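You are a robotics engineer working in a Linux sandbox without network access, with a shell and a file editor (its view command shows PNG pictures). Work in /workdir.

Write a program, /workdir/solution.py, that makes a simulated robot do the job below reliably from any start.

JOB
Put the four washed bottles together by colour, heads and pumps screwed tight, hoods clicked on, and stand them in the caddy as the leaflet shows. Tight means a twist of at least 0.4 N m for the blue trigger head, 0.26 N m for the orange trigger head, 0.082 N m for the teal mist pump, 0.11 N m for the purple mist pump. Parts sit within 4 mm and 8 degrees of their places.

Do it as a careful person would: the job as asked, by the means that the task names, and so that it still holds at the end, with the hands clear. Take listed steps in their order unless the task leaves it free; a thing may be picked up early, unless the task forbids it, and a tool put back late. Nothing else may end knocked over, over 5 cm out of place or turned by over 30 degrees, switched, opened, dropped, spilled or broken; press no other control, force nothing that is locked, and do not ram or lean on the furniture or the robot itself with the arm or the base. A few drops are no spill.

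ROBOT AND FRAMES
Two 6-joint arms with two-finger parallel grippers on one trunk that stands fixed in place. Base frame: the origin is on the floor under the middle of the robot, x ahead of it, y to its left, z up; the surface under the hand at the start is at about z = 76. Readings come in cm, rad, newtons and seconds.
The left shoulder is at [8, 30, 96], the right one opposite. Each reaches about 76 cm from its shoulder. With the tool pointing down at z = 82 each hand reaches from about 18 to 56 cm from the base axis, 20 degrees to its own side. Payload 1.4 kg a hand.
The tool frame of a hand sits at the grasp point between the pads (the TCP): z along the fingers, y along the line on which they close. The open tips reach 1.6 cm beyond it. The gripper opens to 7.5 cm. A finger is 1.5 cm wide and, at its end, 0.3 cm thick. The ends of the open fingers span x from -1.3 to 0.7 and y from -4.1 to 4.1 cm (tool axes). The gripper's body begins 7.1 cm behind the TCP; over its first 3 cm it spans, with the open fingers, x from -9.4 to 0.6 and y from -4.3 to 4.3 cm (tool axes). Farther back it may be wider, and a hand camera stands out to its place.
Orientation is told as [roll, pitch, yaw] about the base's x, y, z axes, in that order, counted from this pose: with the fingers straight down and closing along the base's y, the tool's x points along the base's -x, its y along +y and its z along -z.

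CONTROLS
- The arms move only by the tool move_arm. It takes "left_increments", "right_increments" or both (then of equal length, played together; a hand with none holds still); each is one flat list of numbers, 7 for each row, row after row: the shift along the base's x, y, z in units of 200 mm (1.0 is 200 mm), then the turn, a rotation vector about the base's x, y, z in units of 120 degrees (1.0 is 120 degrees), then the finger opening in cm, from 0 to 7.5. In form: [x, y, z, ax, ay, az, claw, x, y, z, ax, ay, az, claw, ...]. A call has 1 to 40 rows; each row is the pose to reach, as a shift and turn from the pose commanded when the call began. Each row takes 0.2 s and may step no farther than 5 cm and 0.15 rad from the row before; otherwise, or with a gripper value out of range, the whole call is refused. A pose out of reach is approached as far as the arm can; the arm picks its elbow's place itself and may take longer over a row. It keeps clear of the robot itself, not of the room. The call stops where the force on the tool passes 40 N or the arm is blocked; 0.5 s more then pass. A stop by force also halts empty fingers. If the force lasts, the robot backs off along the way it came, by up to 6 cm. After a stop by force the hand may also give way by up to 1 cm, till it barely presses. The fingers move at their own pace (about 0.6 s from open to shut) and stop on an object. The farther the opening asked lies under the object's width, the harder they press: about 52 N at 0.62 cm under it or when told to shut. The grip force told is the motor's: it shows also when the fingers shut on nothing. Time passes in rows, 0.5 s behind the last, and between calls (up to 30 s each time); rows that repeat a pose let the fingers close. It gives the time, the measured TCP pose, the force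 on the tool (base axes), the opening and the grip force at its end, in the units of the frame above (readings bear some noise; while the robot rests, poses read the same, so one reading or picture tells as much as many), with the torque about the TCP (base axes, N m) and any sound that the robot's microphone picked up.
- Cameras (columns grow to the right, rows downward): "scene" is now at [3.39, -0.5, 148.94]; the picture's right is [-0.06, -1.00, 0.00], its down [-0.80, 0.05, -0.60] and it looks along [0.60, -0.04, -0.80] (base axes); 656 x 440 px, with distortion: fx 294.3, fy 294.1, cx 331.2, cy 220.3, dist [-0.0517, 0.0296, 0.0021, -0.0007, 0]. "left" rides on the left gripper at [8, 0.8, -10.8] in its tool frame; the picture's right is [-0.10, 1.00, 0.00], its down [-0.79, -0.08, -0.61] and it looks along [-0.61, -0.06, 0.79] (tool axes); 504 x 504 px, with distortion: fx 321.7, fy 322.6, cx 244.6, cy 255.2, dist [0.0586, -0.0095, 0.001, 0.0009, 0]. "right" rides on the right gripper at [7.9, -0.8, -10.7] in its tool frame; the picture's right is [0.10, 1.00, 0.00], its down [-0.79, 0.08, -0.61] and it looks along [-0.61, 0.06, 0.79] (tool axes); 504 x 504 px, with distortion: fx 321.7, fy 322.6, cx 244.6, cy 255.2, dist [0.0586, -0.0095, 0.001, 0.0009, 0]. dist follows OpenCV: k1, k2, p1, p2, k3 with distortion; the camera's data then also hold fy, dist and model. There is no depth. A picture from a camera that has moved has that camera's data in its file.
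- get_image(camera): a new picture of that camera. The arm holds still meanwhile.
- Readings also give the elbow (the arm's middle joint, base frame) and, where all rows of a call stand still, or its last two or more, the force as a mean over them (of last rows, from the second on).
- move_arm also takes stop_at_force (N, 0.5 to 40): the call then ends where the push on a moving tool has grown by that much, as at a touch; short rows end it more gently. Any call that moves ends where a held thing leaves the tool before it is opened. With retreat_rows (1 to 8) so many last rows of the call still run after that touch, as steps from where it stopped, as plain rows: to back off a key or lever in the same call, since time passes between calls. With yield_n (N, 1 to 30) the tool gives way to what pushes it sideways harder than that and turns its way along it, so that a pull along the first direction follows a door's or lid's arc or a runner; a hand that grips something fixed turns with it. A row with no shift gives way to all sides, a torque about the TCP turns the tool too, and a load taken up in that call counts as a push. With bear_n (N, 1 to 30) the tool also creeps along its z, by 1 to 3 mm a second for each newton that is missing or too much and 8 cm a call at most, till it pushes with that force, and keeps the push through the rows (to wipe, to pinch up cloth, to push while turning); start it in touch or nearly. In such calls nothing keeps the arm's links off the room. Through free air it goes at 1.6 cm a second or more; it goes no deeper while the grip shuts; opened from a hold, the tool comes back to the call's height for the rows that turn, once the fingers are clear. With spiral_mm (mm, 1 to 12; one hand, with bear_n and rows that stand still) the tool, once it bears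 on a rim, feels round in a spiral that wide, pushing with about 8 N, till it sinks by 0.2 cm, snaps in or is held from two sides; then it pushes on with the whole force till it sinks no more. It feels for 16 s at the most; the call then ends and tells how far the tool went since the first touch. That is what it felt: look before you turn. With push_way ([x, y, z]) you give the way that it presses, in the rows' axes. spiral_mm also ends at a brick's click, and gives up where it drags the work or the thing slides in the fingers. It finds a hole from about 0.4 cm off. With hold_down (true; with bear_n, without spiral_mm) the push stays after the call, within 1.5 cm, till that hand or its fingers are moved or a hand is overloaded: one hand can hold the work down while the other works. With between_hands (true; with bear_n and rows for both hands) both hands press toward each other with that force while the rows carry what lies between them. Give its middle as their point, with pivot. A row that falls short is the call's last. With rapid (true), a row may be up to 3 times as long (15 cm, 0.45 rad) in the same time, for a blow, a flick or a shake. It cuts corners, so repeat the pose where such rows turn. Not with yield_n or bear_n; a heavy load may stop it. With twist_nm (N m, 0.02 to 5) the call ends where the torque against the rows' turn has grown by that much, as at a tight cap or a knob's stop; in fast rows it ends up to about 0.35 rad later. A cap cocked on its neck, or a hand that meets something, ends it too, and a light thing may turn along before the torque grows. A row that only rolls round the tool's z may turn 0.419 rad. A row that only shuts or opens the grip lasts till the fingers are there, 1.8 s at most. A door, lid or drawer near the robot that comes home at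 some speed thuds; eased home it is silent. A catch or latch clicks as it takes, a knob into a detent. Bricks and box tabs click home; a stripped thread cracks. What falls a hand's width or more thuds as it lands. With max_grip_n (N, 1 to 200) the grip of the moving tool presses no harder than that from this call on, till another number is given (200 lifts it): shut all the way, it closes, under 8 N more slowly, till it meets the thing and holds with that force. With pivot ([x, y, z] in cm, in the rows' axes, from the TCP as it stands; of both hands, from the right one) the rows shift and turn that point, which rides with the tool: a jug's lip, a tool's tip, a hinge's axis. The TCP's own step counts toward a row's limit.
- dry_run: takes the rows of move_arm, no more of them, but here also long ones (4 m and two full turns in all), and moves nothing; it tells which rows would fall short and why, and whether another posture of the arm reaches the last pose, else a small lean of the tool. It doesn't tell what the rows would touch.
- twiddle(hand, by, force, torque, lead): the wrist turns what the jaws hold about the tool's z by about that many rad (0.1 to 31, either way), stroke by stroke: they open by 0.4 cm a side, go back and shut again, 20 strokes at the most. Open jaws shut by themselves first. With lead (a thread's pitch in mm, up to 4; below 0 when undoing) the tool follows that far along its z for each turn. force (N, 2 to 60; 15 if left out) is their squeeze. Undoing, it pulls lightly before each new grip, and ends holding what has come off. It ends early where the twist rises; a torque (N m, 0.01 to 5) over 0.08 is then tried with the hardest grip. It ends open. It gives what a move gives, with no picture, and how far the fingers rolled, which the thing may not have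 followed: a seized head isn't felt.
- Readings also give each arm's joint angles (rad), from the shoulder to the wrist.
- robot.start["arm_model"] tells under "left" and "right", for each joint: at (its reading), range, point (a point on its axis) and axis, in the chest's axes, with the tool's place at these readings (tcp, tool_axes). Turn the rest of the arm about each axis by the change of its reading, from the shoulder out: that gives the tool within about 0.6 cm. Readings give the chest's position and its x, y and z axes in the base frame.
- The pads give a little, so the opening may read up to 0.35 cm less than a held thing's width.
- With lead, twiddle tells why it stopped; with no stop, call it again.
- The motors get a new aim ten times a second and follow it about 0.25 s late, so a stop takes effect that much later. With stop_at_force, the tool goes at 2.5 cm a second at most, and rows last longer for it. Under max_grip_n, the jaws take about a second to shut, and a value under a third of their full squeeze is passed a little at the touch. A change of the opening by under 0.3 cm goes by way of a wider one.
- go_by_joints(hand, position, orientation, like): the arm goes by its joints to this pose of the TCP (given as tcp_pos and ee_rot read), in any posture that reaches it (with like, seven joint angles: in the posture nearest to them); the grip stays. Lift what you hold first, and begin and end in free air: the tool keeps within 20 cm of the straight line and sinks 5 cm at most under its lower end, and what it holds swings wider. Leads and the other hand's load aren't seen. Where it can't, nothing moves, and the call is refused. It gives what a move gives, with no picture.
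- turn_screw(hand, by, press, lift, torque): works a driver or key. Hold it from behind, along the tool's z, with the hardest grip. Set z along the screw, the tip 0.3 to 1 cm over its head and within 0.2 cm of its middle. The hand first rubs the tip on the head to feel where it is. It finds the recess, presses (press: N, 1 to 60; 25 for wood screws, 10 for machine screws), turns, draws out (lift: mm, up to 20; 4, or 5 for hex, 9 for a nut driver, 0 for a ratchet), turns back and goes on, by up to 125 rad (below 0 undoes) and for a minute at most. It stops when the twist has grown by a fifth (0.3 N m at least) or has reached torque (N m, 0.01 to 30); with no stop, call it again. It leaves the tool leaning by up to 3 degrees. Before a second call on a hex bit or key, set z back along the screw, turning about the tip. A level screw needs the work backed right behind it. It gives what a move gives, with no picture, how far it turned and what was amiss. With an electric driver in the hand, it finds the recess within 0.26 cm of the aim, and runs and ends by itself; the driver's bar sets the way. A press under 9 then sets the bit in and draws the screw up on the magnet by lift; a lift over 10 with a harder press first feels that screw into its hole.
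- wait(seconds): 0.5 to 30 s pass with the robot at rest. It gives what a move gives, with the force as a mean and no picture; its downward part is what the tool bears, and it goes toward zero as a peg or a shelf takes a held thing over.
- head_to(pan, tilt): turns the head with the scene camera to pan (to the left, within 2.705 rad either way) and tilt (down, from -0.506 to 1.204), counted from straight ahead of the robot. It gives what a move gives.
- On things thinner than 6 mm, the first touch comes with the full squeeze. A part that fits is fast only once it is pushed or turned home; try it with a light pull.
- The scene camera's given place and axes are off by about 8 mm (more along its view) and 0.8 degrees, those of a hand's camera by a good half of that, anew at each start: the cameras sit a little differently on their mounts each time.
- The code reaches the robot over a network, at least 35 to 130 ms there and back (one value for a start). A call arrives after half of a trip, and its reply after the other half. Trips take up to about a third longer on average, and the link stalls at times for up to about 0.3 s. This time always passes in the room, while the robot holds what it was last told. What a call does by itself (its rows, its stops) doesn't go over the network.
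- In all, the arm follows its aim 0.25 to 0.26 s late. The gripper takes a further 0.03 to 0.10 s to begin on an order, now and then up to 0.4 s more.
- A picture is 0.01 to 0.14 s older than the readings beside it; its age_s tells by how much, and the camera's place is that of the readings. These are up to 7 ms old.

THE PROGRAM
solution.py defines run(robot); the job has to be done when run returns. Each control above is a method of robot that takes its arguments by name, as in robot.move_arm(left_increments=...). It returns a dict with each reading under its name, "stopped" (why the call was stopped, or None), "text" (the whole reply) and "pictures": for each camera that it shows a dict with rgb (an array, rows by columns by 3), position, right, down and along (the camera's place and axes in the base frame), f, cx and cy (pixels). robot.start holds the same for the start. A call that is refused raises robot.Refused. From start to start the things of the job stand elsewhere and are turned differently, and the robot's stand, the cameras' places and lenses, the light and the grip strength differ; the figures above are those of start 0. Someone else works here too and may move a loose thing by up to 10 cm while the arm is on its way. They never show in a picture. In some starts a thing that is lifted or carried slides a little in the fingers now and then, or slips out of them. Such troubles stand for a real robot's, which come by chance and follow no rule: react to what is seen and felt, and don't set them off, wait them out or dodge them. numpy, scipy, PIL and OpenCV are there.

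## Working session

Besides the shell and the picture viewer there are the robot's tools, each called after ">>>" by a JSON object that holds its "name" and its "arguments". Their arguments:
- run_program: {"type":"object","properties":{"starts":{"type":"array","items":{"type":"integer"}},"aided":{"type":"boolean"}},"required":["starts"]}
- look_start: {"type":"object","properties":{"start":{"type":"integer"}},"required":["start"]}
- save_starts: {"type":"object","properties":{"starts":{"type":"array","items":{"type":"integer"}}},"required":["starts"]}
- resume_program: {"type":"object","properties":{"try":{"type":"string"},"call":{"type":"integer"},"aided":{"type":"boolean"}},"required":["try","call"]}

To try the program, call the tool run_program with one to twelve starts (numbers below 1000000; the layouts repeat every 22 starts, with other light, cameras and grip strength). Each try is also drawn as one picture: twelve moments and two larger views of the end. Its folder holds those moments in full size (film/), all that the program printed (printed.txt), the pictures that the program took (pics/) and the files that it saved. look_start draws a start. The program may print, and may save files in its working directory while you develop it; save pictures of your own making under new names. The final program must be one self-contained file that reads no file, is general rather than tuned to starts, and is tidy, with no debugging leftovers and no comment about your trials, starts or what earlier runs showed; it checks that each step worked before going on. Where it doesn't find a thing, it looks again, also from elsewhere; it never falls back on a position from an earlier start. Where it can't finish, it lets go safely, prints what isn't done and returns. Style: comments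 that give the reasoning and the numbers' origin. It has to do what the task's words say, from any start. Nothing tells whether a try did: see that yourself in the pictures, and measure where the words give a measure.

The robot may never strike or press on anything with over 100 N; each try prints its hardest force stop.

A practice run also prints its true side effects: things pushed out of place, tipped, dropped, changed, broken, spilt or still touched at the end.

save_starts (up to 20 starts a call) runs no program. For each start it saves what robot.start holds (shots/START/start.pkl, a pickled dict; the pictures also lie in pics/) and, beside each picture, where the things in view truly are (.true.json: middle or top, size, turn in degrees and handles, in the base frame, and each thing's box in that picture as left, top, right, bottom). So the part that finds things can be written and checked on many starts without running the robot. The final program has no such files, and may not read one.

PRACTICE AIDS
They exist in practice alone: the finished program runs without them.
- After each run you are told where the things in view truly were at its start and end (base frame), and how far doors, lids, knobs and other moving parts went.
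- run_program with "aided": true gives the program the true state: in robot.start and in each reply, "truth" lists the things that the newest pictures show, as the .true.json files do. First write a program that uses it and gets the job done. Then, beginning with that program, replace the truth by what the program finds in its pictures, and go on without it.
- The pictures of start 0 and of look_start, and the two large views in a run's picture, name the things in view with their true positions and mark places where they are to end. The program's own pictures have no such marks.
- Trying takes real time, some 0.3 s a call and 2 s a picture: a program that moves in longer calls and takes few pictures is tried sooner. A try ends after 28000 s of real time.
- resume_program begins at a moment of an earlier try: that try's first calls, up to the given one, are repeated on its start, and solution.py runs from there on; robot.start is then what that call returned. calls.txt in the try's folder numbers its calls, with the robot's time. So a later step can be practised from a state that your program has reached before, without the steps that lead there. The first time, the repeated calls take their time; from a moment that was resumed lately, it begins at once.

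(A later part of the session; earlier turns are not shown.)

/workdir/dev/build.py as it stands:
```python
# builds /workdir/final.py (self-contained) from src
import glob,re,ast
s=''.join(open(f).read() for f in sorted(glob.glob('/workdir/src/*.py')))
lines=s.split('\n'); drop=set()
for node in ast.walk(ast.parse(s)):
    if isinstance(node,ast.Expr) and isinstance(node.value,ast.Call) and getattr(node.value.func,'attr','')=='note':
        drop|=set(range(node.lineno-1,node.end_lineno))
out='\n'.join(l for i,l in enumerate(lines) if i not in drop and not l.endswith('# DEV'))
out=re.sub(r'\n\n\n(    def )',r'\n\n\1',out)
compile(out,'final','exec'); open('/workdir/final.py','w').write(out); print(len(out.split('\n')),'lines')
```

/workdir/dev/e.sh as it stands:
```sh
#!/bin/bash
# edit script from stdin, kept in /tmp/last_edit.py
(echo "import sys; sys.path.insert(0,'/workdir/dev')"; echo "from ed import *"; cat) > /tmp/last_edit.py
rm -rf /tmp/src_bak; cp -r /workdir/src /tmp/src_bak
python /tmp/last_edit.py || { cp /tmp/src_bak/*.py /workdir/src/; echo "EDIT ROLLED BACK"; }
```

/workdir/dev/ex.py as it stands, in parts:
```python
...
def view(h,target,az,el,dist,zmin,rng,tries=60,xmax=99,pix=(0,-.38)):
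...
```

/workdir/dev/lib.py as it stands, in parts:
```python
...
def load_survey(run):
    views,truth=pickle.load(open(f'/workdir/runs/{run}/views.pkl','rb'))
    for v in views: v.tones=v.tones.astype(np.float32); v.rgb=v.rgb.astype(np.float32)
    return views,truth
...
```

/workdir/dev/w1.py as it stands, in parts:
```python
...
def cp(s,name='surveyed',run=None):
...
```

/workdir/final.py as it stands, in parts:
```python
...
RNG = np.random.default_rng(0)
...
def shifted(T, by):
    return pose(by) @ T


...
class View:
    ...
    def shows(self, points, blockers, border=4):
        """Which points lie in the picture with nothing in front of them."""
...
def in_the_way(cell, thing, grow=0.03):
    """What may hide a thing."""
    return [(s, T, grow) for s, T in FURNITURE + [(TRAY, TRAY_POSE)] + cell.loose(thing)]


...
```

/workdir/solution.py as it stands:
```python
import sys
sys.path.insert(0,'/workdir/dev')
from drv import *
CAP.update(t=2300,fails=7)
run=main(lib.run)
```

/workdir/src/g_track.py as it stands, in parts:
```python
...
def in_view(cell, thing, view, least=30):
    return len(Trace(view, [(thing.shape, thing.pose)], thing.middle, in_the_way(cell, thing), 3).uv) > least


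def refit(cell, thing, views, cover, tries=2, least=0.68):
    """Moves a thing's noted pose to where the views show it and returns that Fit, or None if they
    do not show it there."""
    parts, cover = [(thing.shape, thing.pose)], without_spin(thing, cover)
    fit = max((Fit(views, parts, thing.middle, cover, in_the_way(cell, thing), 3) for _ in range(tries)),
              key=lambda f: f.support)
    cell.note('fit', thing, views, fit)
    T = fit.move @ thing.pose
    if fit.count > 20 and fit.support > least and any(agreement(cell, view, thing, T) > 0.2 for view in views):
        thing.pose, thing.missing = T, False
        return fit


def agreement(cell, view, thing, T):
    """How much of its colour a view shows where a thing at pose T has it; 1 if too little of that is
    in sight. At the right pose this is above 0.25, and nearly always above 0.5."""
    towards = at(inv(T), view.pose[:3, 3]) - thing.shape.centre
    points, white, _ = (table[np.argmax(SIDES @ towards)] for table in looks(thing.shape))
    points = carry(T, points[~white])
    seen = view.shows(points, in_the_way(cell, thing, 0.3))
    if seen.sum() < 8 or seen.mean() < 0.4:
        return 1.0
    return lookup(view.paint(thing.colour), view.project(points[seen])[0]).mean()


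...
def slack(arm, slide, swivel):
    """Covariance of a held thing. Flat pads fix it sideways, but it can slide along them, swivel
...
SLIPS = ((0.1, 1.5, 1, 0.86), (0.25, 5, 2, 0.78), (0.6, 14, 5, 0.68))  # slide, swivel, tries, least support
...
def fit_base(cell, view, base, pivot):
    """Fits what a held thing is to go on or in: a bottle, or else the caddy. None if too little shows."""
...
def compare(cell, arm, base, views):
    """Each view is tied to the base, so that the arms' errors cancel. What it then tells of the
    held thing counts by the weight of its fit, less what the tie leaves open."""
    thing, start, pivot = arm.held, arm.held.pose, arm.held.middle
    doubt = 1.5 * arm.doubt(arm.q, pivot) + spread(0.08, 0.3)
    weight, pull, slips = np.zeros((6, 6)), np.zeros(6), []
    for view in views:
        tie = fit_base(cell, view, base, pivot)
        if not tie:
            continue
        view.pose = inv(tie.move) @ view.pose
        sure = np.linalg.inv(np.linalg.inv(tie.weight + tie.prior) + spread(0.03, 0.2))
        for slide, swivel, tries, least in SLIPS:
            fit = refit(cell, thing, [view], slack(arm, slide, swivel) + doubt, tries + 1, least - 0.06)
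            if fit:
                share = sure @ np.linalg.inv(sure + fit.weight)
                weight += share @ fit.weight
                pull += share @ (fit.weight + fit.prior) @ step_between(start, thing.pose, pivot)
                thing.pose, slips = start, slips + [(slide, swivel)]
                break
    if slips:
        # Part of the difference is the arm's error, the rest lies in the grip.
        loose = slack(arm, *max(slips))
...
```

View /workdir/v/a.png

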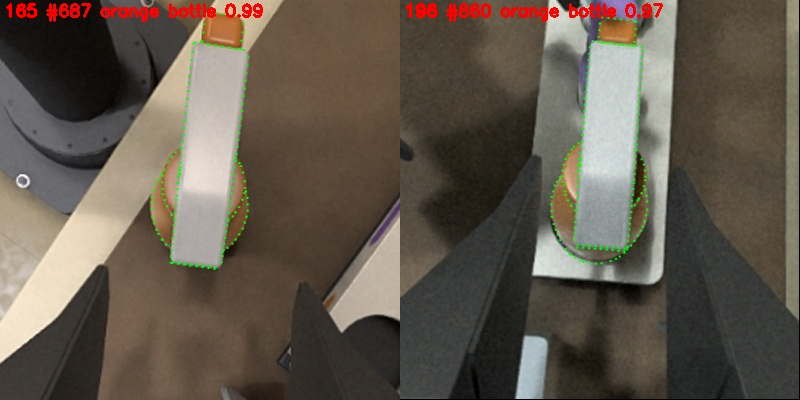

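```bash
cd /workdir; dev/e.sh <<'EOF'
sub('g_track.py', '''    if fit.count > 20 and fit.support > least and any(agreement(cell, view, thing, T) > 0.2 for view in views):
''', '''    # A label or deep shade can hide the colour, but then a long, flawless outline is proof enough.
    flawless = fit.count > 80 and fit.support > 0.92
    if fit.count > 20 and fit.support > least and (flawless or any(agreement(cell, v, thing, T) > 0.2 for v in views)):
''')
sub('g_track.py', '''    seen = view.shows(points, in_the_way(cell, thing, 0.3))
''', '''    seen = view.shows(points, in_the_way(cell, thing, 0.3) + [(thing.shape, T, -0.1)])
''')
sub('g_track.py', '''        tie = fit_base(cell, view, base, pivot)
        if not tie:
''', '''        tie = in_view(cell, thing, view) and fit_base(cell, view, base, pivot)
        if not tie:
''')
sub('g_track.py', '''        for slide, swivel, tries, least in SLIPS:
            fit = refit(cell, thing, [view], slack(arm, slide, swivel) + doubt, tries + 1, least - 0.06)
''', '''        for slide, swivel, tries, least in SLIPS[:2]:  # its own hand has seen any larger slip
            fit = refit(cell, thing, [view], slack(arm, slide, swivel) + doubt, tries + 1, least - 0.04)
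''')
EOF
sed -n '/^def looks/,/^class Evidence/p' src/g_sight.py; cd dev; python w1.py 2>&1 | head -0; cat > t5.py <<'EOF'
from w1 import *
R=[]
for s in range(0,22,2):
    cell,run=cp(s); views,_=load_survey(run)
    for t in cell.things:
        for v in views:
            u=RNG.uniform(0,7)
            R.append((agreement(cell,v,t,t.pose),agreement(cell,v,t,shifted(t.pose,4*np.array([np.cos(u),np.sin(u),0])))))
R=np.array(R); print(len(R),(R[:,0]==1).mean(),np.percentile(R[:,0],[0,1,5,25]),(R[:,1]==1).mean(),(R[:,1]<.2).mean())
EOF
python t5.py; cd ..; python dev/build.py; wc final.py
```

```text
def looks(shape):
    """How a shape looks from each of SIDES: 56 points spread over what shows, whether each is
    white rather than coloured, and the area shown in cm2. A bottle's label counts as white."""
    middle, size = (shape.low + shape.high) / 2, norm(shape.high - shape.low) / 2
    grid, found = box(*[np.linspace(-size, size, 60)] * 2, [-300]), []
    for side in SIDES:
        eye, rays = middle + 300 * side, grid @ swing(UP, side).T
        entries = np.array([solid.entry(eye, rays, -0.04) for solid in shape.solids])
        hits = np.flatnonzero(entries.min(0) < np.inf)
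        i = hits[np.linspace(0, len(hits) - 1, 56).astype(int)]
        points, solids = eye + entries[:, i].min(0)[:, None] * rays[i], entries[:, i].argmin(0)
        white = np.array([solid.paint not in HUES for solid in shape.solids])[solids]
        if shape.handles[0][0] == 'body':
            white |= abs(points[:, 2] / shape.solids[1].high[2] - 0.37) < 0.25
        found.append((points, white, len(hits) * (2 * size / 59) ** 2))
    return [np.array(column) for column in zip(*found)]


class Evidence:
560 0.4303571428571429 [0.25 0.47 0.63 0.85] 0.36964285714285716 0.5267857142857143
3119 lines
  3118  20839 160850 final.py
```

```bash
cd /workdir; cp solution.py dev/stub.py; cp final.py solution.py
```

```text
(no output)
```

>>> {"name": "run_program", "arguments": {"starts": [57]}}

```text
start 57: the program ran to its end; ended at 1214 s after 673 calls; force stops 0; side effects: none; picture: runs/028_start57/film.png
truly, at the start (base frame, cm): blue sprayer body middle [39.3, 36.8, 82.4], turned -122.0 degrees; teal mister body middle [33.3, -5.5, 81.0], turned 4.0 degrees; purple mister body middle [60.8, 13.1, 81.0], turned 101.0 degrees; orange sprayer body middle [39.7, 16.9, 82.4], turned 38.0 degrees; blue trigger head middle [55.4, -20.0, 84.7], turned 0.0 degrees; orange trigger head middle [56.4, -54.0, 79.2], turned -162.0 degrees; teal mist pump middle [45.5, -20.0, 82.6], turned -90.0 degrees; purple mist pump middle [45.5, -27.0, 82.6], turned -90.0 degrees; teal spray hood middle [30.4, -14.8, 77.2], turned -62.0 degrees; purple spray hood middle [38.3, -29.4, 77.8], turned -64.0 degrees; left bench drawer middle [49.8, 23.0, 63.3], slid to 0.0 (shut 0.0, open 31.0); right bench drawer middle [49.8, -39.0, 63.3], slid to 0.0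 (shut 0.0, open 31.0); brown work mat middle [47.5, 0.0, 81.3], turned -90.0 degrees; bottle caddy middle [49.5, 0.0, 78.4], turned -90.0 degrees; bottle leaflet middle [73.5, -15.0, 89.3], turned -90.0 degrees; sponge middle [70.0, 53.0, 77.6]
truly, at the end (base frame, cm): blue sprayer body middle [49.4, 10.2, 83.2], turned -86.0 degrees; teal mister body middle [49.4, 2.7, 81.8], turned -107.0 degrees; purple mister body middle [49.6, -2.8, 81.8], turned 135.0 degrees; orange sprayer body middle [49.5, -10.3, 83.2], turned 40.0 degrees; blue trigger head middle [49.4, 10.8, 85.8], turned -91.0 degrees; orange trigger head middle [49.5, -9.7, 85.8], turned -91.0 degrees; teal mist pump middle [49.4, 2.7, 83.3], turned -76.0 degrees; purple mist pump middle [49.6, -2.8, 83.3], turned 145.0 degrees; teal spray hood middle [49.4, 2.7, 87.7], turned 89.0 degrees; purple spray hood middle [49.6, -2.8, 87.7], turned -38.0 degrees; blue gym shorts middle [50.7, 72.9, 79.5], its own corners (two of the hem, then the upper outer ends) [[51.9, 77.2, 76.1], [40.2, 76.5, 76.1], [39.0, 65.6, 76.5], [53.6, 63.1, 76.2]], the middle of its top edge [43.3, 70.3, 76.2], 18% lying open
truly, parts that move: left bench drawer slides from 0 (shut) to 310 (open) mm: 0 at the start, 0 to 0 on the way, 0 at the end; right bench drawer slides from 0 (shut) to 310 (open) mm: 0 at the start, 0 to 0 on the way, 0 at the end; kitchen scale tare button slides from 0 (shut) to 2 (open) mm: -0 at the start, -0 to -0 on the way, -0 at the end
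All four bottles stand finished in the caddy.
```

View /workdir/runs/028_start57/film.png

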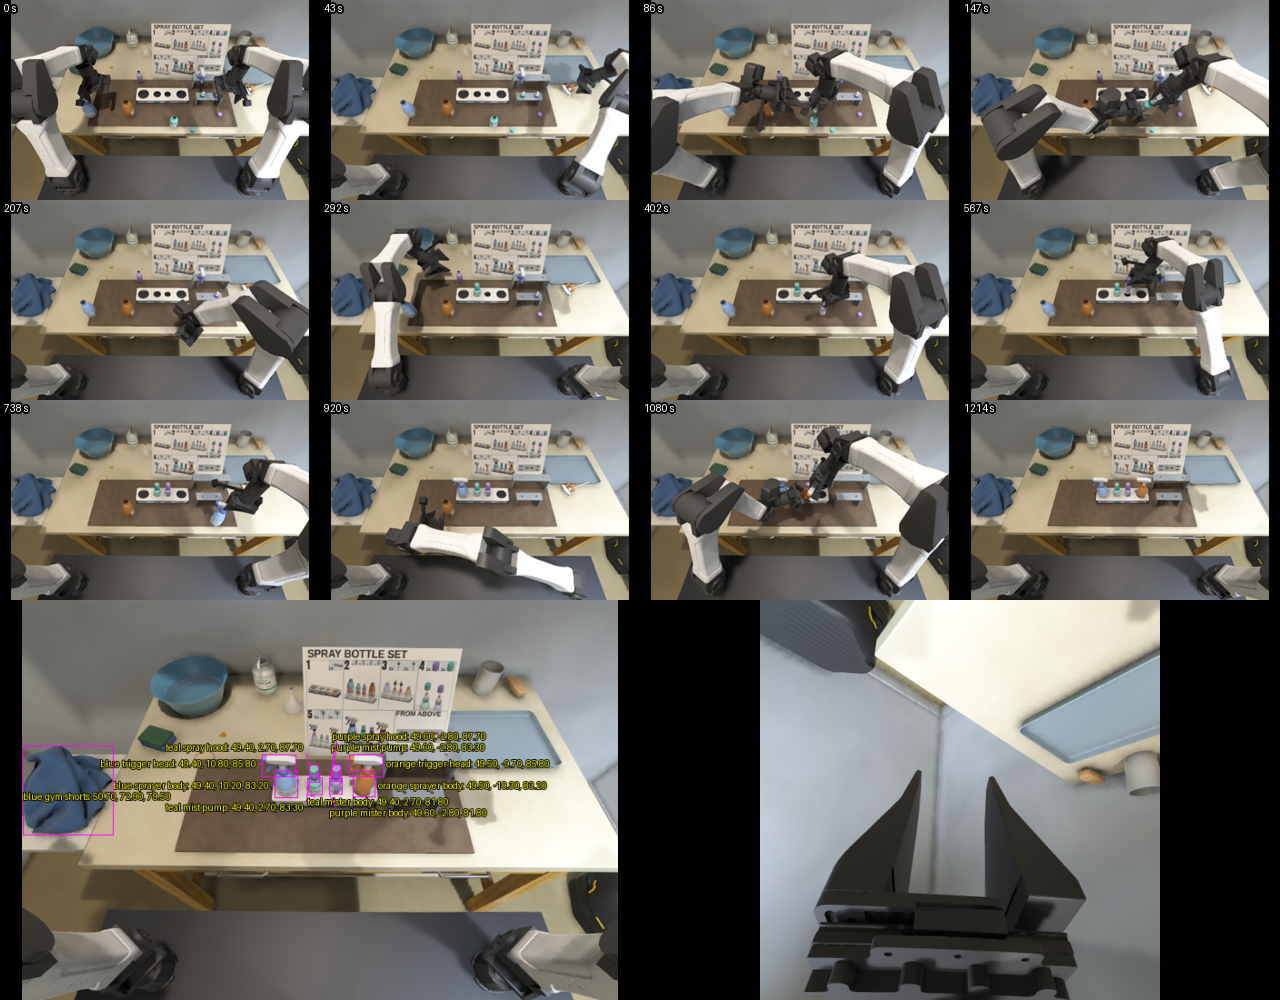

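```bash
cd /workdir; cp final.py final_028.py; ls runs/028_start57 runs/028_start57/film; df -h /workdir | tail -1
```

```text
runs/028_start57:
calls.txt
film
film.png
pics
printed.txt
solution.py

runs/028_start57/film:
00_0s.png
01_43s.png
02_86s.png
03_147s.png
04_207s.png
05_292s.png
06_402s.png
07_567s.png
08_738s.png
09_920s.png
10_1080s.png
11_1214s.png
/dev/vda        252G  4.3G   77G   6% /
```

```bash
cd /workdir; cp dev/stub.py solution.py
```

```text
(no output)
```

>>> {"name": "run_program", "arguments": {"starts": [53,54,55,58,59,60], "aided": true}}

```text
start 53: the program ran to its end; ended at 1328 s after 785 calls; force stops 0; side effects: none; picture: runs/029_start53/film.png
truly, at the start (base frame, cm): blue sprayer body middle [68.0, 2.2, 78.8], turned -83.0 degrees; teal mister body middle [32.1, 0.0, 81.0], turned -176.0 degrees; purple mister body middle [30.2, 13.1, 81.0], turned 84.0 degrees; orange sprayer body middle [44.3, 11.0, 82.4], turned 115.0 degrees; blue trigger head middle [50.4, -35.0, 84.7], turned 0.0 degrees; orange trigger head middle [46.0, -53.6, 78.4], turned 49.0 degrees; teal mist pump middle [40.6, -35.3, 82.6], turned -92.0 degrees; purple mist pump middle [40.5, -42.0, 82.6], turned -90.0 degrees; teal spray hood middle [29.5, -36.9, 77.8], turned 116.0 degrees; purple spray hood middle [25.2, -41.0, 77.1], turned 85.0 degrees; sponge middle [65.0, 38.0, 77.6]; blue gym shorts middle [45.7, 57.9, 79.5], its own corners (two of the hem, then the upper outer ends) [[46.9, 62.2, 76.1], [35.2, 61.5, 76.1], [34.0, 50.6, 76.5], [48.6, 48.1, 76.2]], the middle of its top edge [38.3, 55.3, 76.2], 18% lying open; left bench drawer middle [44.8, 8.0, 63.3], slid to 0.0 (shut 0.0, open 31.0); right bench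 drawer middle [44.8, -54.0, 63.3], slid to 0.0 (shut 0.0, open 31.0)
truly, at the end (base frame, cm): blue sprayer body middle [44.7, -4.9, 83.2], turned -146.0 degrees; teal mister body middle [44.5, -12.3, 81.8], turned 161.0 degrees; purple mister body middle [44.6, -17.8, 81.8], turned -65.0 degrees; orange sprayer body middle [44.6, -25.3, 83.2], turned -20.0 degrees; blue trigger head middle [44.7, -4.3, 85.8], turned -90.0 degrees; orange trigger head middle [44.6, -24.7, 85.8], turned -91.0 degrees; teal mist pump middle [44.5, -12.3, 83.3], turned -168.0 degrees; purple mist pump middle [44.6, -17.8, 83.3], turned 60.0 degrees; teal spray hood middle [44.5, -12.3, 87.7], turned -13.0 degrees; purple spray hood middle [44.6, -17.8, 87.7], turned 129.0 degrees; blue gym shorts middle [45.7, 57.9, 79.5], its own corners (two of the hem, then the upper outer ends) [[46.9, 62.2, 76.1], [35.2, 61.5, 76.1], [34.0, 50.6, 76.5], [48.6, 48.1, 76.2]], the middle of its top edge [38.3, 55.3, 76.2], 18% lying open
truly, parts that move: left bench drawer slides from 0 (shut) to 310 (open) mm: 0 at the start, 0 to 0 on the way, 0 at the end; right bench drawer slides from 0 (shut) to 310 (open) mm: 0 at the start, 0 to 0 on the way, 0 at the end; kitchen scale tare button slides from 0 (shut) to 2 (open) mm: -0 at the start, -0 to -0 on the way, -0 at the end
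the orange head is not where it was; trying again
All four bottles stand finished in the caddy.

start 54: the program ran to its end; ended at 1413 s after 812 calls; force stops 0; side effects: none; picture: runs/029_start54/film.png
truly, at the start (base frame, cm): blue sprayer body middle [58.8, 19.0, 82.4], turned 72.0 degrees; teal mister body middle [39.7, 23.2, 81.0], turned 11.0 degrees; purple mister body middle [38.8, 32.0, 81.0], turned -86.0 degrees; orange sprayer body middle [40.4, 8.7, 82.4], turned 103.0 degrees; blue trigger head middle [58.7, -22.9, 78.9], turned 166.0 degrees; orange trigger head middle [59.0, -39.0, 78.1], turned 24.0 degrees; teal mist pump middle [45.5, -25.0, 82.6], turned -90.0 degrees; purple mist pump middle [45.5, -32.0, 82.6], turned -90.0 degrees; teal spray hood middle [39.2, -21.4, 77.8], turned 115.0 degrees; purple spray hood middle [34.1, -29.2, 77.8], turned 167.0 degrees; blue gym shorts middle [50.7, 67.9, 79.5], its own corners (two of the hem, then the upper outer ends) [[51.9, 72.2, 76.1], [40.3, 71.5, 76.1], [39.1, 60.6, 76.5], [53.7, 58.1, 76.2]], the middle of its top edge [43.3, 65.3, 76.2], 18% lying open; right bench drawer middle [49.8, -44.0, 63.3], slid to 0.0 (shut 0.0, open 31.0)
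truly, at the end (base frame, cm): blue sprayer body middle [49.5, 5.1, 83.2], turned 115.0 degrees; teal mister body middle [49.6, -2.2, 81.8], turned -37.0 degrees; purple mister body middle [49.5, -7.8, 81.8], turned -106.0 degrees; orange sprayer body middle [49.4, -15.4, 83.2], turned 51.0 degrees; blue trigger head middle [49.5, 5.7, 85.8], turned -90.0 degrees; orange trigger head middle [49.4, -14.7, 85.8], turned -90.0 degrees; teal mist pump middle [49.6, -2.2, 83.3], turned -74.0 degrees; purple mist pump middle [49.5, -7.8, 83.3], turned -125.0 degrees; teal spray hood middle [49.6, -2.2, 87.7], turned 47.0 degrees; purple spray hood middle [49.5, -7.8, 87.7], turned -86.0 degrees; blue gym shorts middle [50.7, 67.9, 79.5], its own corners (two of the hem, then the upper outer ends) [[51.9, 72.2, 76.1], [40.3, 71.5, 76.1], [39.1, 60.6, 76.5], [53.7, 58.1, 76.2]], the middle of its top edge [43.3, 65.3, 76.2], 18% lying open
truly, parts that move: right bench drawer slides from 0 (shut) to 310 (open) mm: 0 at the start, 0 to 0 on the way, 0 at the end; left bench drawer slides from 0 (shut) to 310 (open) mm: 0 at the start, 0 to 0 on the way, 0 at the end; kitchen scale tare button slides from 0 (shut) to 2 (open) mm: -0 at the start, -0 to -0 on the way, -0 at the end
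the left arm cannot go straight there; trying again
the orange head is not where it was; trying again
All four bottles stand finished in the caddy.

start 55: the program ran to its end; ended at 1306 s after 731 calls; force stops 0; side effects: none; picture: runs/029_start55/film.png
truly, at the start (base frame, cm): blue sprayer body middle [44.2, 3.6, 82.4], turned 14.0 degrees; teal mister body middle [45.4, 31.4, 81.0], turned -34.0 degrees; purple mister body middle [38.5, 19.5, 81.0], turned 43.0 degrees; orange sprayer body middle [46.9, 19.3, 82.4], turned 153.0 degrees; blue trigger head middle [60.4, -20.0, 84.7], turned 0.0 degrees; orange trigger head middle [55.0, -34.8, 79.0], turned -84.0 degrees; teal mist pump middle [50.5, -20.0, 82.6], turned -90.0 degrees; purple mist pump middle [50.5, -27.0, 82.6], turned -90.0 degrees; teal spray hood middle [36.3, -18.2, 77.2], turned 124.0 degrees; purple spray hood middle [44.9, -28.6, 77.8], turned -43.0 degrees; left bench drawer middle [54.8, 23.0, 63.3], slid to 0.0 (shut 0.0, open 31.0); right bench drawer middle [54.8, -39.0, 63.3], slid to 0.0 (shut 0.0, open 31.0); brown work mat middle [52.5, 0.0, 81.3], turned -90.0 degrees; bottle caddy middle [54.5, 0.0, 78.4], turned -90.0 degrees; bottle leaflet middle [78.5, -15.0, 89.3], turned -90.0 degrees; sponge middle [75.0, 53.0, 77.6]
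truly, at the end (base frame, cm): blue sprayer body middle [54.7, 10.2, 83.2], turned -143.0 degrees; teal mister body middle [54.6, 2.9, 81.8], turned -110.0 degrees; purple mister body middle [54.5, -2.6, 81.8], turned -8.0 degrees; orange sprayer body middle [54.6, -10.1, 83.2], turned -67.0 degrees; blue trigger head middle [54.7, 10.8, 85.8], turned -90.0 degrees; orange trigger head middle [54.6, -9.5, 85.8], turned -89.0 degrees; teal mist pump middle [54.6, 2.9, 83.3], turned 158.0 degrees; purple mist pump middle [54.5, -2.6, 83.3], turned -177.0 degrees; teal spray hood middle [54.6, 2.9, 87.7], turned -64.0 degrees; purple spray hood middle [54.5, -2.6, 87.7], turned -13.0 degrees; blue gym shorts middle [55.7, 72.9, 79.5], its own corners (two of the hem, then the upper outer ends) [[56.9, 77.2, 76.1], [45.2, 76.5, 76.1], [44.0, 65.6, 76.5], [58.6, 63.1, 76.2]], the middle of its top edge [48.3, 70.3, 76.2], 18% lying open
truly, parts that move: left bench drawer slides from 0 (shut) to 310 (open) mm: 0 at the start, 0 to 0 on the way, 0 at the end; right bench drawer slides from 0 (shut) to 310 (open) mm: 0 at the start, 0 to 0 on the way, 0 at the end; kitchen scale tare button slides from 0 (shut) to 2 (open) mm: -0 at the start, -0 to -0 on the way, -0 at the end
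All four bottles stand finished in the caddy.

start 58: the program ran to its end; ended at 1793 s after 992 calls; force stops 0; side effects: none; picture: runs/029_start58/film.png
truly, at the start (base frame, cm): blue sprayer body middle [48.1, 15.4, 82.4], turned -173.0 degrees; teal mister body middle [33.3, -10.5, 81.0], turned -25.0 degrees; purple mister body middle [68.2, 21.7, 77.6], turned 89.0 degrees; orange sprayer body middle [46.7, 31.4, 82.4], turned 103.0 degrees; blue trigger head middle [53.7, -24.4, 82.9], turned -163.0 degrees; orange trigger head middle [51.3, -41.1, 78.5], turned -162.0 degrees; teal mist pump middle [45.4, -25.0, 82.6], turned -89.0 degrees; purple mist pump middle [45.5, -32.0, 82.6], turned -90.0 degrees; teal spray hood middle [34.6, -25.4, 77.8], turned 153.0 degrees; purple spray hood middle [41.0, -39.6, 77.8], turned 174.0 degrees; left bench drawer middle [49.8, 18.0, 63.3], slid to 0.0 (shut 0.0, open 31.0); right bench drawer middle [49.8, -44.0, 63.3], slid to 0.0 (shut 0.0, open 31.0); sponge middle [70.0, 48.0, 77.6]; bottle caddy middle [49.5, -5.0, 78.4], turned -90.0 degrees; brown work mat middle [47.5, -5.0, 81.3], turned -90.0 degrees; blue gym shorts middle [50.7, 67.9, 79.5], its own corners (two of the hem, then the upper outer ends) [[51.9, 72.2, 76.1], [40.2, 71.5, 76.1], [39.0, 60.6, 76.5], [53.6, 58.1, 76.2]], the middle of its top edge [43.3, 65.3, 76.2], 18% lying open
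truly, at the end (base frame, cm): blue sprayer body middle [49.5, 5.1, 83.2], turned 131.0 degrees; teal mister body middle [49.6, -2.2, 81.8], turned 51.0 degrees; purple mister body middle [49.6, -7.9, 81.8], turned 73.0 degrees; orange sprayer body middle [49.6, -15.2, 83.2], turned -60.0 degrees; blue trigger head middle [49.5, 5.8, 85.8], turned -91.0 degrees; orange trigger head middle [49.5, -14.6, 86.2], turned -88.0 degrees; teal mist pump middle [49.6, -2.2, 83.3], turned 75.0 degrees; purple mist pump middle [49.6, -7.9, 83.3], turned 142.0 degrees; teal spray hood middle [49.6, -2.2, 87.7], turned -58.0 degrees; purple spray hood middle [49.6, -7.9, 87.7], turned -128.0 degrees; brown work mat middle [47.5, -5.0, 81.3], turned -90.0 degrees; bottle caddy middle [49.6, -5.0, 78.4], turned -90.0 degrees; bottle leaflet middle [73.5, -20.0, 89.3], turned -90.0 degrees; right bench drawer middle [49.8, -44.0, 63.3], slid to 0.0 (shut 0.0, open 31.0); left bench drawer middle [49.8, 18.0, 63.3], slid to 0.0 (shut 0.0, open 31.0)
truly, parts that move: left bench drawer slides from 0 (shut) to 310 (open) mm: 0 at the start, 0 to 0 on the way, 0 at the end; right bench drawer slides from 0 (shut) to 310 (open) mm: 0 at the start, 0 to 0 on the way, 0 at the end; kitchen scale tare button slides from 0 (shut) to 2 (open) mm: -0 at the start, -0 to -0 on the way, -0 at the end
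the purple body is not where it was; trying again
the orange bottle does not stand right in the caddy; trying again
the orange bottle does not stand right in the caddy; trying again
the orange bottle does not stand right in the caddy; trying again
the orange bottle does not stand right in the caddy; trying again
the orange bottle does not stand right in the caddy; trying again
the orange bottle is not where it was; trying again
dev stop: failure cap

start 59: the program ran to its end; ended at 1295 s after 744 calls; force stops 0; side effects: none; picture: runs/029_start59/film.png
truly, at the start (base frame, cm): blue sprayer body middle [53.8, -1.5, 82.4], turned -52.0 degrees; teal mister body middle [28.7, -25.6, 81.0], turned -163.0 degrees; purple mister body middle [36.8, 7.4, 81.0], turned -121.0 degrees; orange sprayer body middle [29.9, 0.1, 82.4], turned -38.0 degrees; blue trigger head middle [50.4, -35.0, 84.7], turned 0.0 degrees; orange trigger head middle [47.1, -51.6, 79.0], turned -122.0 degrees; teal mist pump middle [40.4, -35.2, 82.6], turned -29.0 degrees; purple mist pump middle [40.5, -42.0, 82.6], turned -90.0 degrees; teal spray hood middle [32.4, -37.8, 77.8], turned -114.0 degrees; purple spray hood middle [35.1, -46.4, 77.8], turned 35.0 degrees; sponge middle [65.0, 38.0, 77.6]; blue gym shorts middle [45.7, 57.9, 79.5], its own corners (two of the hem, then the upper outer ends) [[46.9, 62.2, 76.1], [35.2, 61.5, 76.1], [34.0, 50.6, 76.5], [48.6, 48.1, 76.2]], the middle of its top edge [38.3, 55.3, 76.2], 18% lying open; left bench drawer middle [44.8, 8.0, 63.3], slid to 0.0 (shut 0.0, open 31.0); right bench drawer middle [44.8, -54.0, 63.3], slid to 0.0 (shut 0.0, open 31.0)
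truly, at the end (base frame, cm): blue sprayer body middle [44.6, -4.8, 83.2], turned 14.0 degrees; teal mister body middle [44.5, -12.2, 81.8], turned 25.0 degrees; purple mister body middle [44.5, -17.7, 81.8], turned -114.0 degrees; orange sprayer body middle [44.4, -25.0, 83.2], turned 105.0 degrees; blue trigger head middle [44.6, -4.2, 85.8], turned -89.0 degrees; orange trigger head middle [44.4, -24.4, 86.2], turned -90.0 degrees; teal mist pump middle [44.5, -12.2, 83.3], turned 31.0 degrees; purple mist pump middle [44.5, -17.7, 83.3], turned -121.0 degrees; teal spray hood middle [44.5, -12.2, 87.7], turned -116.0 degrees; purple spray hood middle [44.5, -17.7, 87.7], turned -139.0 degrees; blue gym shorts middle [45.7, 57.9, 79.5], its own corners (two of the hem, then the upper outer ends) [[46.9, 62.2, 76.1], [35.2, 61.5, 76.1], [34.0, 50.6, 76.5], [48.6, 48.1, 76.2]], the middle of its top edge [38.3, 55.3, 76.2], 18% lying open
truly, parts that move: left bench drawer slides from 0 (shut) to 310 (open) mm: 0 at the start, 0 to 0 on the way, 0 at the end; right bench drawer slides from 0 (shut) to 310 (open) mm: 0 at the start, 0 to 0 on the way, 0 at the end
the orange head does not show in the fingers; trying again
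the orange head does not show in the fingers; trying again
the orange head is not where it was; trying again
All four bottles stand finished in the caddy.

start 60: the program ran to its end; ended at 2303 s after 978 calls; force stops 0; side effects: sb blue head on the floor; picture: runs/029_start60/film.png
truly, at the start (base frame, cm): blue sprayer body middle [55.2, 15.2, 82.4], turned 158.0 degrees; teal mister body middle [31.2, 0.0, 81.0], turned -29.0 degrees; purple mister body middle [56.0, 33.6, 81.0], turned -94.0 degrees; orange sprayer body middle [35.5, 35.4, 82.4], turned 106.0 degrees; blue trigger head middle [50.4, -20.0, 84.7], turned 0.0 degrees; orange trigger head middle [54.5, -33.4, 78.0], turned 9.0 degrees; teal mist pump middle [40.5, -20.0, 82.6], turned -90.0 degrees; purple mist pump middle [40.5, -27.0, 82.6], turned -90.0 degrees; teal spray hood middle [25.5, -15.3, 77.2], turned -75.0 degrees; purple spray hood middle [25.4, -19.8, 77.2], turned 10.0 degrees; left bench drawer middle [44.8, 23.0, 63.3], slid to 0.0 (shut 0.0, open 31.0); right bench drawer middle [44.8, -39.0, 63.3], slid to 0.0 (shut 0.0, open 31.0); bottle caddy middle [44.5, 0.0, 78.4], turned -90.0 degrees; brown work mat middle [42.5, 0.0, 81.3], turned -90.0 degrees; sponge middle [65.0, 53.0, 77.6]; bottle leaflet middle [68.5, -15.0, 89.3], turned -90.0 degrees
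truly, at the end (base frame, cm): 
truly, parts that move: left bench drawer slides from 0 (shut) to 310 (open) mm: 0 at the start, 0 to 0 on the way, 0 at the end; right bench drawer slides from 0 (shut) to 310 (open) mm: 0 at the start, 0 to 0 on the way, 0 at the end; kitchen scale tare button slides from 0 (shut) to 2 (open) mm: -0 at the start, -0 to -0 on the way, -0 at the end; soap pump slides from 0 (shut) to 13 (open) mm: -0 at the start, -0 to -0 on the way, -0 at the end
the blue body slipped in the fingers; trying again
the blue head is nowhere to be seen; trying again
the blue head is nowhere to be seen; trying again
the blue head is nowhere to be seen; trying again
the blue head is nowhere to be seen; trying again
the blue head is nowhere to be seen; trying again
dev stop: time cap
```

```bash
cd /workdir
cat > dev/f.sh <<'EOF'
#!/bin/bash
# f.sh RUNDIR from to [width]
sed -n "$2,$3p" /workdir/runs/$1/log.txt | grep -v "pic \|kit [lr]\|CHECKP\|   cpu\|base n" | sed -E "s/  +/ /g; s/\{'max_grip_n': 200\}//; s/'push_way': \[0, 0, -1\]//" | if [ -z "$TQ" ]; then sed -E 's/ T\[[^]]*\]//'; else cat; fi | cut -c1-${4:-170}
EOF
chmod +x dev/f.sh; for s in 58 59 60; do echo "== $s"; grep -n "STEP\|FAILED\|BUG\|PUSH\|SPIRAL\|^cpu" runs/029_start$s/log.txt | cut -c1-70 | awk '{printf "%s | ", $0} END {print ""}' | sed 's/   */ /g; s/STEP //g; s/ the / /g' | cut -c1-1300; done
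```

```text
== 58
40: screw teal pump on | 127: tighten teal pump | 162: put teal hood on | 219: stand teal bottle in caddy | 282: screw purple pump on | 337: FAILED purple body is not where it was | 346: screw purple pump on | 426: PUSH blue head right [ 2.97 -22.82 79.06] [ 0.22 0.02 -0.98] | 454: screw purple pump on | 466: PUSH blue head right [ 3.31 -14.31 77.06] [ 0.19 -0.03 -0.98] | 505: screw purple pump on | 569: tighten purple pump | 615: put purple hood on | 675: stand purple bottle in caddy | 736: screw blue head on | 958: screw blue head on | 990: tighten blue head | 1052: stand blue bottle in caddy | 1130: screw orange head on | 1300: screw orange head on | 1336: tighten orange head | 1368: stand orange bottle in caddy | 1454: FAILED orange bottle does not stand right in caddy | 1457: stand orange bottle in caddy | 1527: FAILED orange bottle does not stand right in caddy | 1530: stand orange bottle in caddy | 1603: FAILED orange bottle does not stand right in caddy | 1606: stand orange bottle in caddy | 1672: FAILED orange bottle does not stand right in caddy | 1675: stand orange bottle in caddy | 1745: FAILED orange bottle does not stand right in caddy | 1748: stand orange bottle in caddy | 1815: FAILED orange bottle is not where it was | 1818:cpu 223.608249885 MB 799 | 
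== 59
39: screw teal pump on | 117: tighten teal pump | 163: put teal hood on | 219: stand teal bottle in caddy | 285: screw purple pump on | 404: tighten purple pump | 451: put purple hood on | 509: stand purple bottle in caddy | 572: screw blue head on | 692: screw blue head on | 724: tighten blue head | 803: stand blue bottle in caddy | 880: screw orange head on | 967: FAILED orange head does not show in fingers | 970: screw orange head on | 992: FAILED orange head does not show in fingers | 1022: FAILED orange head is not where it was | 1031: screw orange head on | 1171: screw orange head on | 1207: tighten orange head | 1243: stand orange bottle in caddy | 1304:cpu 119.67979556 MB 644 | 
== 60
39: screw teal pump on | 107: tighten teal pump | 140: put teal hood on | 194: stand teal bottle in caddy | 254: screw purple pump on | 370: tighten purple pump | 412: put purple hood on | 467: stand purple bottle in caddy | 527: screw blue head on | 555: FAILED blue body slipped in fingers | 564: screw blue head on | 586: PUSH orange head right [ 10.78 -41.52 78.75] [ 0.52 0.37 -0.7 | 827: find blue head | 830: FAILED blue head is nowhere to be seen | 940: find blue head | 943: FAILED blue head is nowhere to be seen | 1048: screw orange head on | 1325: screw orange head on | 1457: tighten orange head | 1594: stand orange bottle in caddy | 1744: find blue head | 1747: FAILED blue head is nowhere to be seen | 1857: find blue head | 1860: FAILED blue head is nowhere to be seen | 1969: find blue head | 1972: FAILED blue head is nowhere to be seen | 2067:cpu 408.61207194900004 MB 427 | 
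```

```bash
cd /workdir; TQ=1 dev/f.sh 029_start58 1336 1368 200; echo; TQ=1 dev/f.sh 029_start59 1207 1243 200 | tail -22
```

```text
 STEP tighten the orange head
 #782 t1470.1 l n1 p[25.68, 54.83, 107.67] F[1.0, 0.9, 1.1] T[-0.02, -0.01, -0.03] o7.45/0.1  
 #783 t1477.7 r n35 p[29.93, -20.18, 97.99] F[3.3, 0.0, 1.2] T[-0.09, 0.05, -0.07] o1.81/55.0 
 #784 t1480.5 r n11 p[29.68, -15.92, 99.27] F[1.5, 0.6, -0.6] T[-0.07, 0.03, -0.03] o1.81/55.3 
 fit183 orange bottle n239 sup0.92 d[ 0.05 0.17 -0.03] r[ 0.9 -0.6 0.1] -> [-18.06 -4.67 86.27] ax[-0.13 -0.4 0.91] TRUE err[ 0.06 -0.02 0.2 ] tilt25
 #786 t1486.9 l n24 p[32.32, -5.63, 92.87] F[-4.7, 2.1, -0.4] T[0.04, -0.02, 0.04] o7.45/0.1 
 fit184 orange bottle n322 sup0.98 d[-0.1 -0.07 -0.1 ] r[-0.7 0.4 -0.5] -> [-18.21 -4.65 86.17] ax[-0.12 -0.39 0.91] TRUE err[-0.14 -0.15 0.02] tilt25
 #788 t1488.7 l n4 p[31.4, -7.92, 91.25] F[-1.8, 2.6, 0.2] T[0.01, -0.01, -0.02] o7.45/0.1 
 #789 t1489.7 l n2 p[31.46, -9.1, 90.79] F[-2.0, 2.4, 0.3] T[-0.03, 0.03, 0.0] o7.45/0.2 
 #790 t1490.8 l n2 p[31.44, -9.04, 90.63] F[0.7, -0.5, 1.8] T[0.11, 0.01, 0.04] o7.45/0.0 
 #791 t1492.4 l n3 p[30.74, -11.18, 89.63] F[-3.0, 3.7, 0.7] T[-0.02, -0.01, -0.06] o7.45/0.0 {'stop_at_force': 20} 
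 #792 t1493.4 l n2 p[31.08, -11.07, 89.66] F[-0.2, 0.4, 1.3] T[0.01, -0.01, 0.03] o7.45/0.1 
 #793 t1494.4 l n2 p[30.91, -10.96, 89.39] F[-1.7, 1.6, 1.5] T[0.03, 0.0, 0.01] o7.45/0.1 
 #794 t1495.4 l n2 p[30.91, -11.04, 89.4] F[-3.2, 1.7, 0.4] T[0.0, -0.02, 0.01] o7.45/0.0 
 #795 t1497.2 l n1 p[30.95, -11.06, 89.42] F[-0.4, -0.5, 0.0] T[0.0, -0.03, 0.05] o4.9/32.5 {'max_grip_n': np.float64(34.90691489361702)} 
 #796 t1501.2 r n30 p[29.44, -15.62, 99.31] F[1.8, 0.5, -0.1] T[-0.02, 0.15, -0.01] o1.81/55.0 {'twist_nm': 0.22} ['stopped in row 12 (right hand): the torque grew by the amount asked; the commanded p
 twist -0.05 done 0.85
 #797 t1502.2 r n2 p[29.42, -15.64, 99.29] F[-4.5, 1.7, -3.5] T[-0.25, -0.26, 0.32] o1.81/55.0 
 twist 0.42 done 0.89
 #798 t1503.2 r n2 p[29.41, -15.63, 99.27] F[-2.1, 3.0, -2.9] T[-0.33, -0.4, 0.6] o1.81/55.1 
 twist 0.72 done 0.93
 #799 t1504.2 r n2 p[29.36, -15.56, 99.28] F[-1.9, 3.5, -0.3] T[-0.38, -0.48, 0.68] o1.81/55.3 
 twist 0.82 done 0.97
 #800 t1505.2 l n1 p[30.74, -11.01, 89.41] F[-0.3, -0.4, 0.7] T[0.03, 0.08, 0.02] o7.5/0.0  
 #801 t1508.4 l n7 p[32.53, -5.64, 92.7] F[1.7, -1.4, -1.5] T[0.01, -0.03, 0.03] o7.5/0.0 {'stop_at_force': 25} 
 #802 t1514.0 l n24 p[25.81, 54.79, 108.15] F[-0.6, -1.3, -1.6] T[0.01, -0.03, 0.07] o7.5/0.0 
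 STEP stand the orange bottle in the caddy

 #706 t1216.3 l n2 p[37.18, 0.77, 91.43] F[-0.2, -0.4, -2.9] T[-0.04, -0.03, 0.05] o7.49/0.1 
 #707 t1217.2 l n2 p[37.2, 0.76, 91.36] F[-2.4, 1.1, -1.1] T[0.01, 0.01, -0.01] o7.49/0.1 
 #708 t1218.8 l n3 p[37.58, -1.37, 90.66] F[-1.8, 0.9, 0.6] T[0.01, 0.02, -0.02] o7.49/0.0 {'stop_at_force': 20} 
 #709 t1219.8 l n2 p[37.64, -1.57, 90.58] F[-3.4, 1.4, 0.7] T[-0.06, -0.01, -0.04] o7.49/0.0 
 #710 t1220.7 l n2 p[37.65, -1.59, 90.73] F[-0.8, -0.4, -1.9] T[0.02, -0.03, 0.02] o7.49/0.0 
 #711 t1221.7 l n2 p[37.77, -1.53, 90.75] F[-0.4, 1.0, 1.1] T[0.04, -0.01, 0.03] o7.49/0.1 
 #712 t1222.7 l n2 p[37.58, -1.52, 90.62] F[0.3, 1.0, 0.9] T[0.02, -0.03, 0.02] o7.49/0.0 
 #713 t1224.4 l n1 p[37.58, -1.54, 90.63] F[-0.8, 0.4, 0.2] T[0.01, -0.04, 0.0] o4.84/34.6 {'max_grip_n': np.float64(34.90691489361702)} 
 #714 t1227.9 r n30 p[34.92, -4.41, 100.49] F[1.8, 2.3, 0.6] T[0.12, -0.01, -0.04] o1.8/60.0 {'twist_nm': 0.22} ['stopped in row 13 (right hand): the torque grew by the amount asked; the commanded pos
 twist -0.08 done 0.82
 #715 t1228.9 r n2 p[34.92, -4.43, 100.52] F[-4.4, -0.8, -3.6] T[-0.17, -0.31, 0.23] o1.8/60.4 
 twist 0.30 done 0.86
 #716 t1229.9 r n2 p[34.86, -4.44, 100.45] F[-3.8, 0.2, -2.7] T[-0.22, -0.36, 0.51] o1.8/60.2 
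 twist 0.59 done 0.90
 #717 t1230.9 r n2 p[34.72, -4.48, 100.41] F[-5.1, 1.2, -3.1] T[-0.37, -0.44, 0.69] o1.8/59.7 
 twist 0.84 done 0.94
 #718 t1231.8 r n2 p[34.59, -4.49, 100.32] F[-5.7, 0.6, -3.7] T[-0.54, -0.56, 0.82] o1.81/60.2 
 twist 1.01 done 0.98
 #719 t1232.8 l n1 p[37.3, -1.53, 90.48] F[0.9, -1.3, -0.1] T[0.03, 0.06, -0.05] o7.46/0.1  
 #720 t1236.1 l n7 p[36.98, 4.65, 93.0] F[2.0, -0.1, -0.7] T[0.01, 0.02, 0.02] o7.46/0.1 {'stop_at_force': 25} 
 #721 t1241.3 l n23 p[25.58, 54.63, 107.82] F[1.1, 2.6, 2.9] T[-0.02, 0.02, -0.02] o7.46/0.0 
 STEP stand the orange bottle in the caddy
```

```bash
cd /workdir; TQ=1 dev/f.sh 029_start58 1288 1336 185 | grep -v "o[34]\.[0-9]*/0\." ; echo; TQ=1 dev/f.sh 029_start59 1160 1207 185 | grep -v "o[34]\.[0-9]*/0\."
```

```text
 fit177 orange head n150 sup0.93 d[-0. -0.21 -0.1 ] r[-0.9 0.3 -0.6] -> [-13.26 -31.68 88.79] ax[ 0. -0. 1.] TRUE err[ 0.05 -0.22 -0.08] tilt1
 COMPARE 1 (0.1, 1.5) [-0.02 -0.16 -0.06 -0.87 0.4 -0.63] [0.05 0.06 0.07 0.39 0.39 0.56]
 #752 t1421.8 r n2 p[37.16, -35.91, 93.66] F[-0.7, -0.9, 0.7] T[0.01, 0.02, 0.0] o1.71/55.2 
 #753 t1422.8 r n2 p[37.06, -35.86, 93.56] F[0.1, 0.6, 0.4] T[-0.01, 0.0, 0.02] o1.71/55.0 
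 #754 t1423.8 r n2 p[37.09, -35.88, 92.64] F[0.0, 1.2, 1.0] T[-0.05, 0.02, 0.01] o1.71/55.1 {'stop_at_force': 20} 
 #755 t1425.2 r n4 p[37.15, -35.92, 92.33] F[-1.2, -1.7, 6.6] T[-0.49, 0.48, -0.05] o1.71/55.6 {'bear_n': 4, } 
 SEAT [0. 0. 0.] [ 0.1 0.02 10.82]
 fit178 orange head n185 sup0.93 d[-0.15 0.33 0.18] r[ 0.3 -0.8 1.1] -> [-13.38 -31.21 87.64] ax[-0.02 -0.03 1. ] TRUE err[0.08 0.1 0.09] tilt0
 STEP screw the orange head on
 PICK orange head right shroud m6.2 op+2.2 z4.0 | tilt2 az55 p[-13.4 -31.3 91.6] lw0.41
 fit179 orange head n193 sup0.89 d[0.03 0.01 0.07] r[-0.8 -0. -0.1] -> [-13.34 -31.23 87.71] ax[-0.02 -0.01 1. ] TRUE err[0.11 0.05 0.16] tilt0
 fit180 orange head n232 sup0.90 d[-0.05 -0.06 0.08] r[-0.4 0.5 0. ] -> [-13.41 -31.31 87.79] ax[-0.01 -0.01 1. ] TRUE err[ 0.02 -0.04 0.23] tilt0
 #774 t1456.2 r n1 p[36.17, -36.23, 91.57] F[0.2, 0.3, 0.2] T[-0.02, -0.05, 0.01] o1.81/54.9  
 fit181 orange head n182 sup0.94 d[ 0.03 0.01 -0.1 ] r[-1.6 1.8 -0.1] -> [-13.39 -31.36 87.73] ax[0.02 0.02 1. ] TRUE err[-0.11 -0.14 0.14] tilt0
 #776 t1458.0 r n5 p[36.49, -36.37, 91.51] F[0.2, -0.6, 0.6] T[-0.06, -0.07, -0.01] o1.81/55.0 
 #777 t1459.4 r n4 p[36.49, -36.38, 91.47] F[-0.8, -0.4, 5.1] T[0.03, -0.11, -0.01] o1.81/55.0 {'bear_n': 5, } 
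 #778 t1465.0 r n25 p[35.54, -35.5, 91.34] F[-0.4, -0.4, 11.3] T[0.01, 0.1, 0.05] o1.81/55.7 {'bear_n': 10, } 
 #779 t1466.7 r n5 p[35.73, -35.49, 91.24] F[0.0, -0.4, 14.0] T[0.06, 0.18, 0.06] o1.81/54.9 {'bear_n': 10, } 
 #780 t1468.5 r n4 p[36.11, -35.63, 93.78] F[-0.7, -0.5, -1.1] T[0.02, -0.02, -0.01] o1.81/54.7 {'stop_at_force': 20} 
 fit182 orange head n179 sup0.91 d[-0.01 -0.01 -0. ] r[-0.5 -0.1 -0.1] -> [-13.46 -31.18 90.1 ] ax[0. 0.05 1. ] TRUE err[0.08 0.1 0.16] tilt4
 hanging, standing [np.float64(0.9682539682539684), np.float64(0.46947082767978326)]
 STEP tighten the orange head

 #667 t1146.2 r n2 p[31.44, -31.76, 88.85] F[-0.3, -0.5, -0.3] T[-0.01, 0.01, -0.01] o3.21/59.2 
 #668 t1147.2 r n2 p[31.43, -31.83, 88.78] F[-0.2, 0.5, -0.1] T[0.02, -0.02, -0.04] o3.21/59.6 
 #669 t1148.1 r n2 p[31.46, -31.65, 88.75] F[-0.7, -1.1, 0.8] T[-0.03, 0.05, 0.01] o3.21/60.1 
 #670 t1149.1 r n2 p[31.5, -31.82, 88.18] F[1.5, 0.7, 1.5] T[0.06, 0.04, 0.02] o3.21/60.0 {'stop_at_force': 20} 
 #671 t1150.5 r n4 p[31.55, -31.83, 87.99] F[-0.6, -0.4, 6.0] T[-0.25, 0.32, 0.02] o3.21/59.3 {'bear_n': 4, } 
 SEAT [0.38 0. 0. ] [-0.18 -0.38 11.04]
 fit174 orange head n377 sup0.88 d[0.17 0.25 0.04] r[ 0. -0.2 1.7] -> [-13.18 -16.67 87.66] ax[-0. -0.03 1. ] TRUE err[-0. 0.05 0.08] tilt0
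 STEP screw the orange head on
 PICK orange head right shroud m6.2 op+2.2 z4.0 | tilt2 az87 p[-13.2 -16.8 91.7] lw0.42
 #675 t1161.5 l n29 p[31.59, 52.55, 107.71] F[-3.3, -1.7, -3.7] T[0.01, -0.04, -0.08] o7.49/0.0 
 #676 t1162.6 l n3 p[25.39, 54.66, 107.4] F[2.5, 1.0, 2.0] T[-0.06, 0.05, 0.02] o7.49/0.0 
 fit175 orange head n192 sup0.94 d[-0.03 0.13 0.04] r[-1.3 0.2 -1.7] -> [-13.22 -16.6 87.69] ax[ 0. -0.01 1. ] TRUE err[-0.06 0.06 0.12] tilt0
 fit176 orange head n183 sup0.90 d[-0.05 0.03 0.06] r[-0.4 -0.1 0. ] -> [-13.26 -16.59 87.76] ax[-0. 0. 1.] TRUE err[-0.1 0.05 0.19] tilt0
 #690 t1180.1 r n1 p[31.23, -31.53, 91.64] F[0.8, -0.7, 0.6] T[0.02, -0.02, 0.0] o1.8/60.3  
 fit177 orange head n154 sup0.94 d[ 0.09 -0.04 -0.02] r[ 0.9 1.1 -0.2] -> [-13.21 -16.62 87.73] ax[ 0.02 -0.01 1. ] TRUE err[-0.09 0.05 0.14] tilt0
 #692 t1184.1 r n16 p[31.35, -31.82, 91.63] F[1.5, -0.9, -0.1] T[-0.03, 0.01, -0.02] o1.8/60.0 
 #693 t1185.5 r n4 p[31.32, -31.82, 91.58] F[-1.4, 0.5, 3.0] T[-0.02, 0.0, 0.0] o1.8/59.8 {'bear_n': 5, } 
 #694 t1191.1 r n25 p[31.36, -30.94, 91.25] F[-0.3, 0.9, 5.5] T[-0.1, -0.2, -0.02] o1.8/60.2 {'bear_n': 10, } 
 #695 t1192.6 r n5 p[31.59, -30.81, 91.11] F[0.7, -0.4, 10.4] T[-0.05, -0.11, 0.02] o1.8/59.9 {'bear_n': 10, } 
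 #696 t1194.4 r n4 p[31.3, -31.23, 93.84] F[0.1, 0.8, -3.0] T[0.06, -0.06, 0.01] o1.8/60.0 {'stop_at_force': 20} 
 fit178 orange head n165 sup0.94 d[-0.01 -0.01 -0. ] r[-0. 0.5 0.1] -> [-13.31 -16.47 90.16] ax[ 0.04 -0.01 1. ] TRUE err[-0.01 0.02 0.1 ] tilt3
 hanging, standing [np.float64(0.9855072463768115), np.float64(0.40132450331125874)]
 STEP tighten the orange head
```

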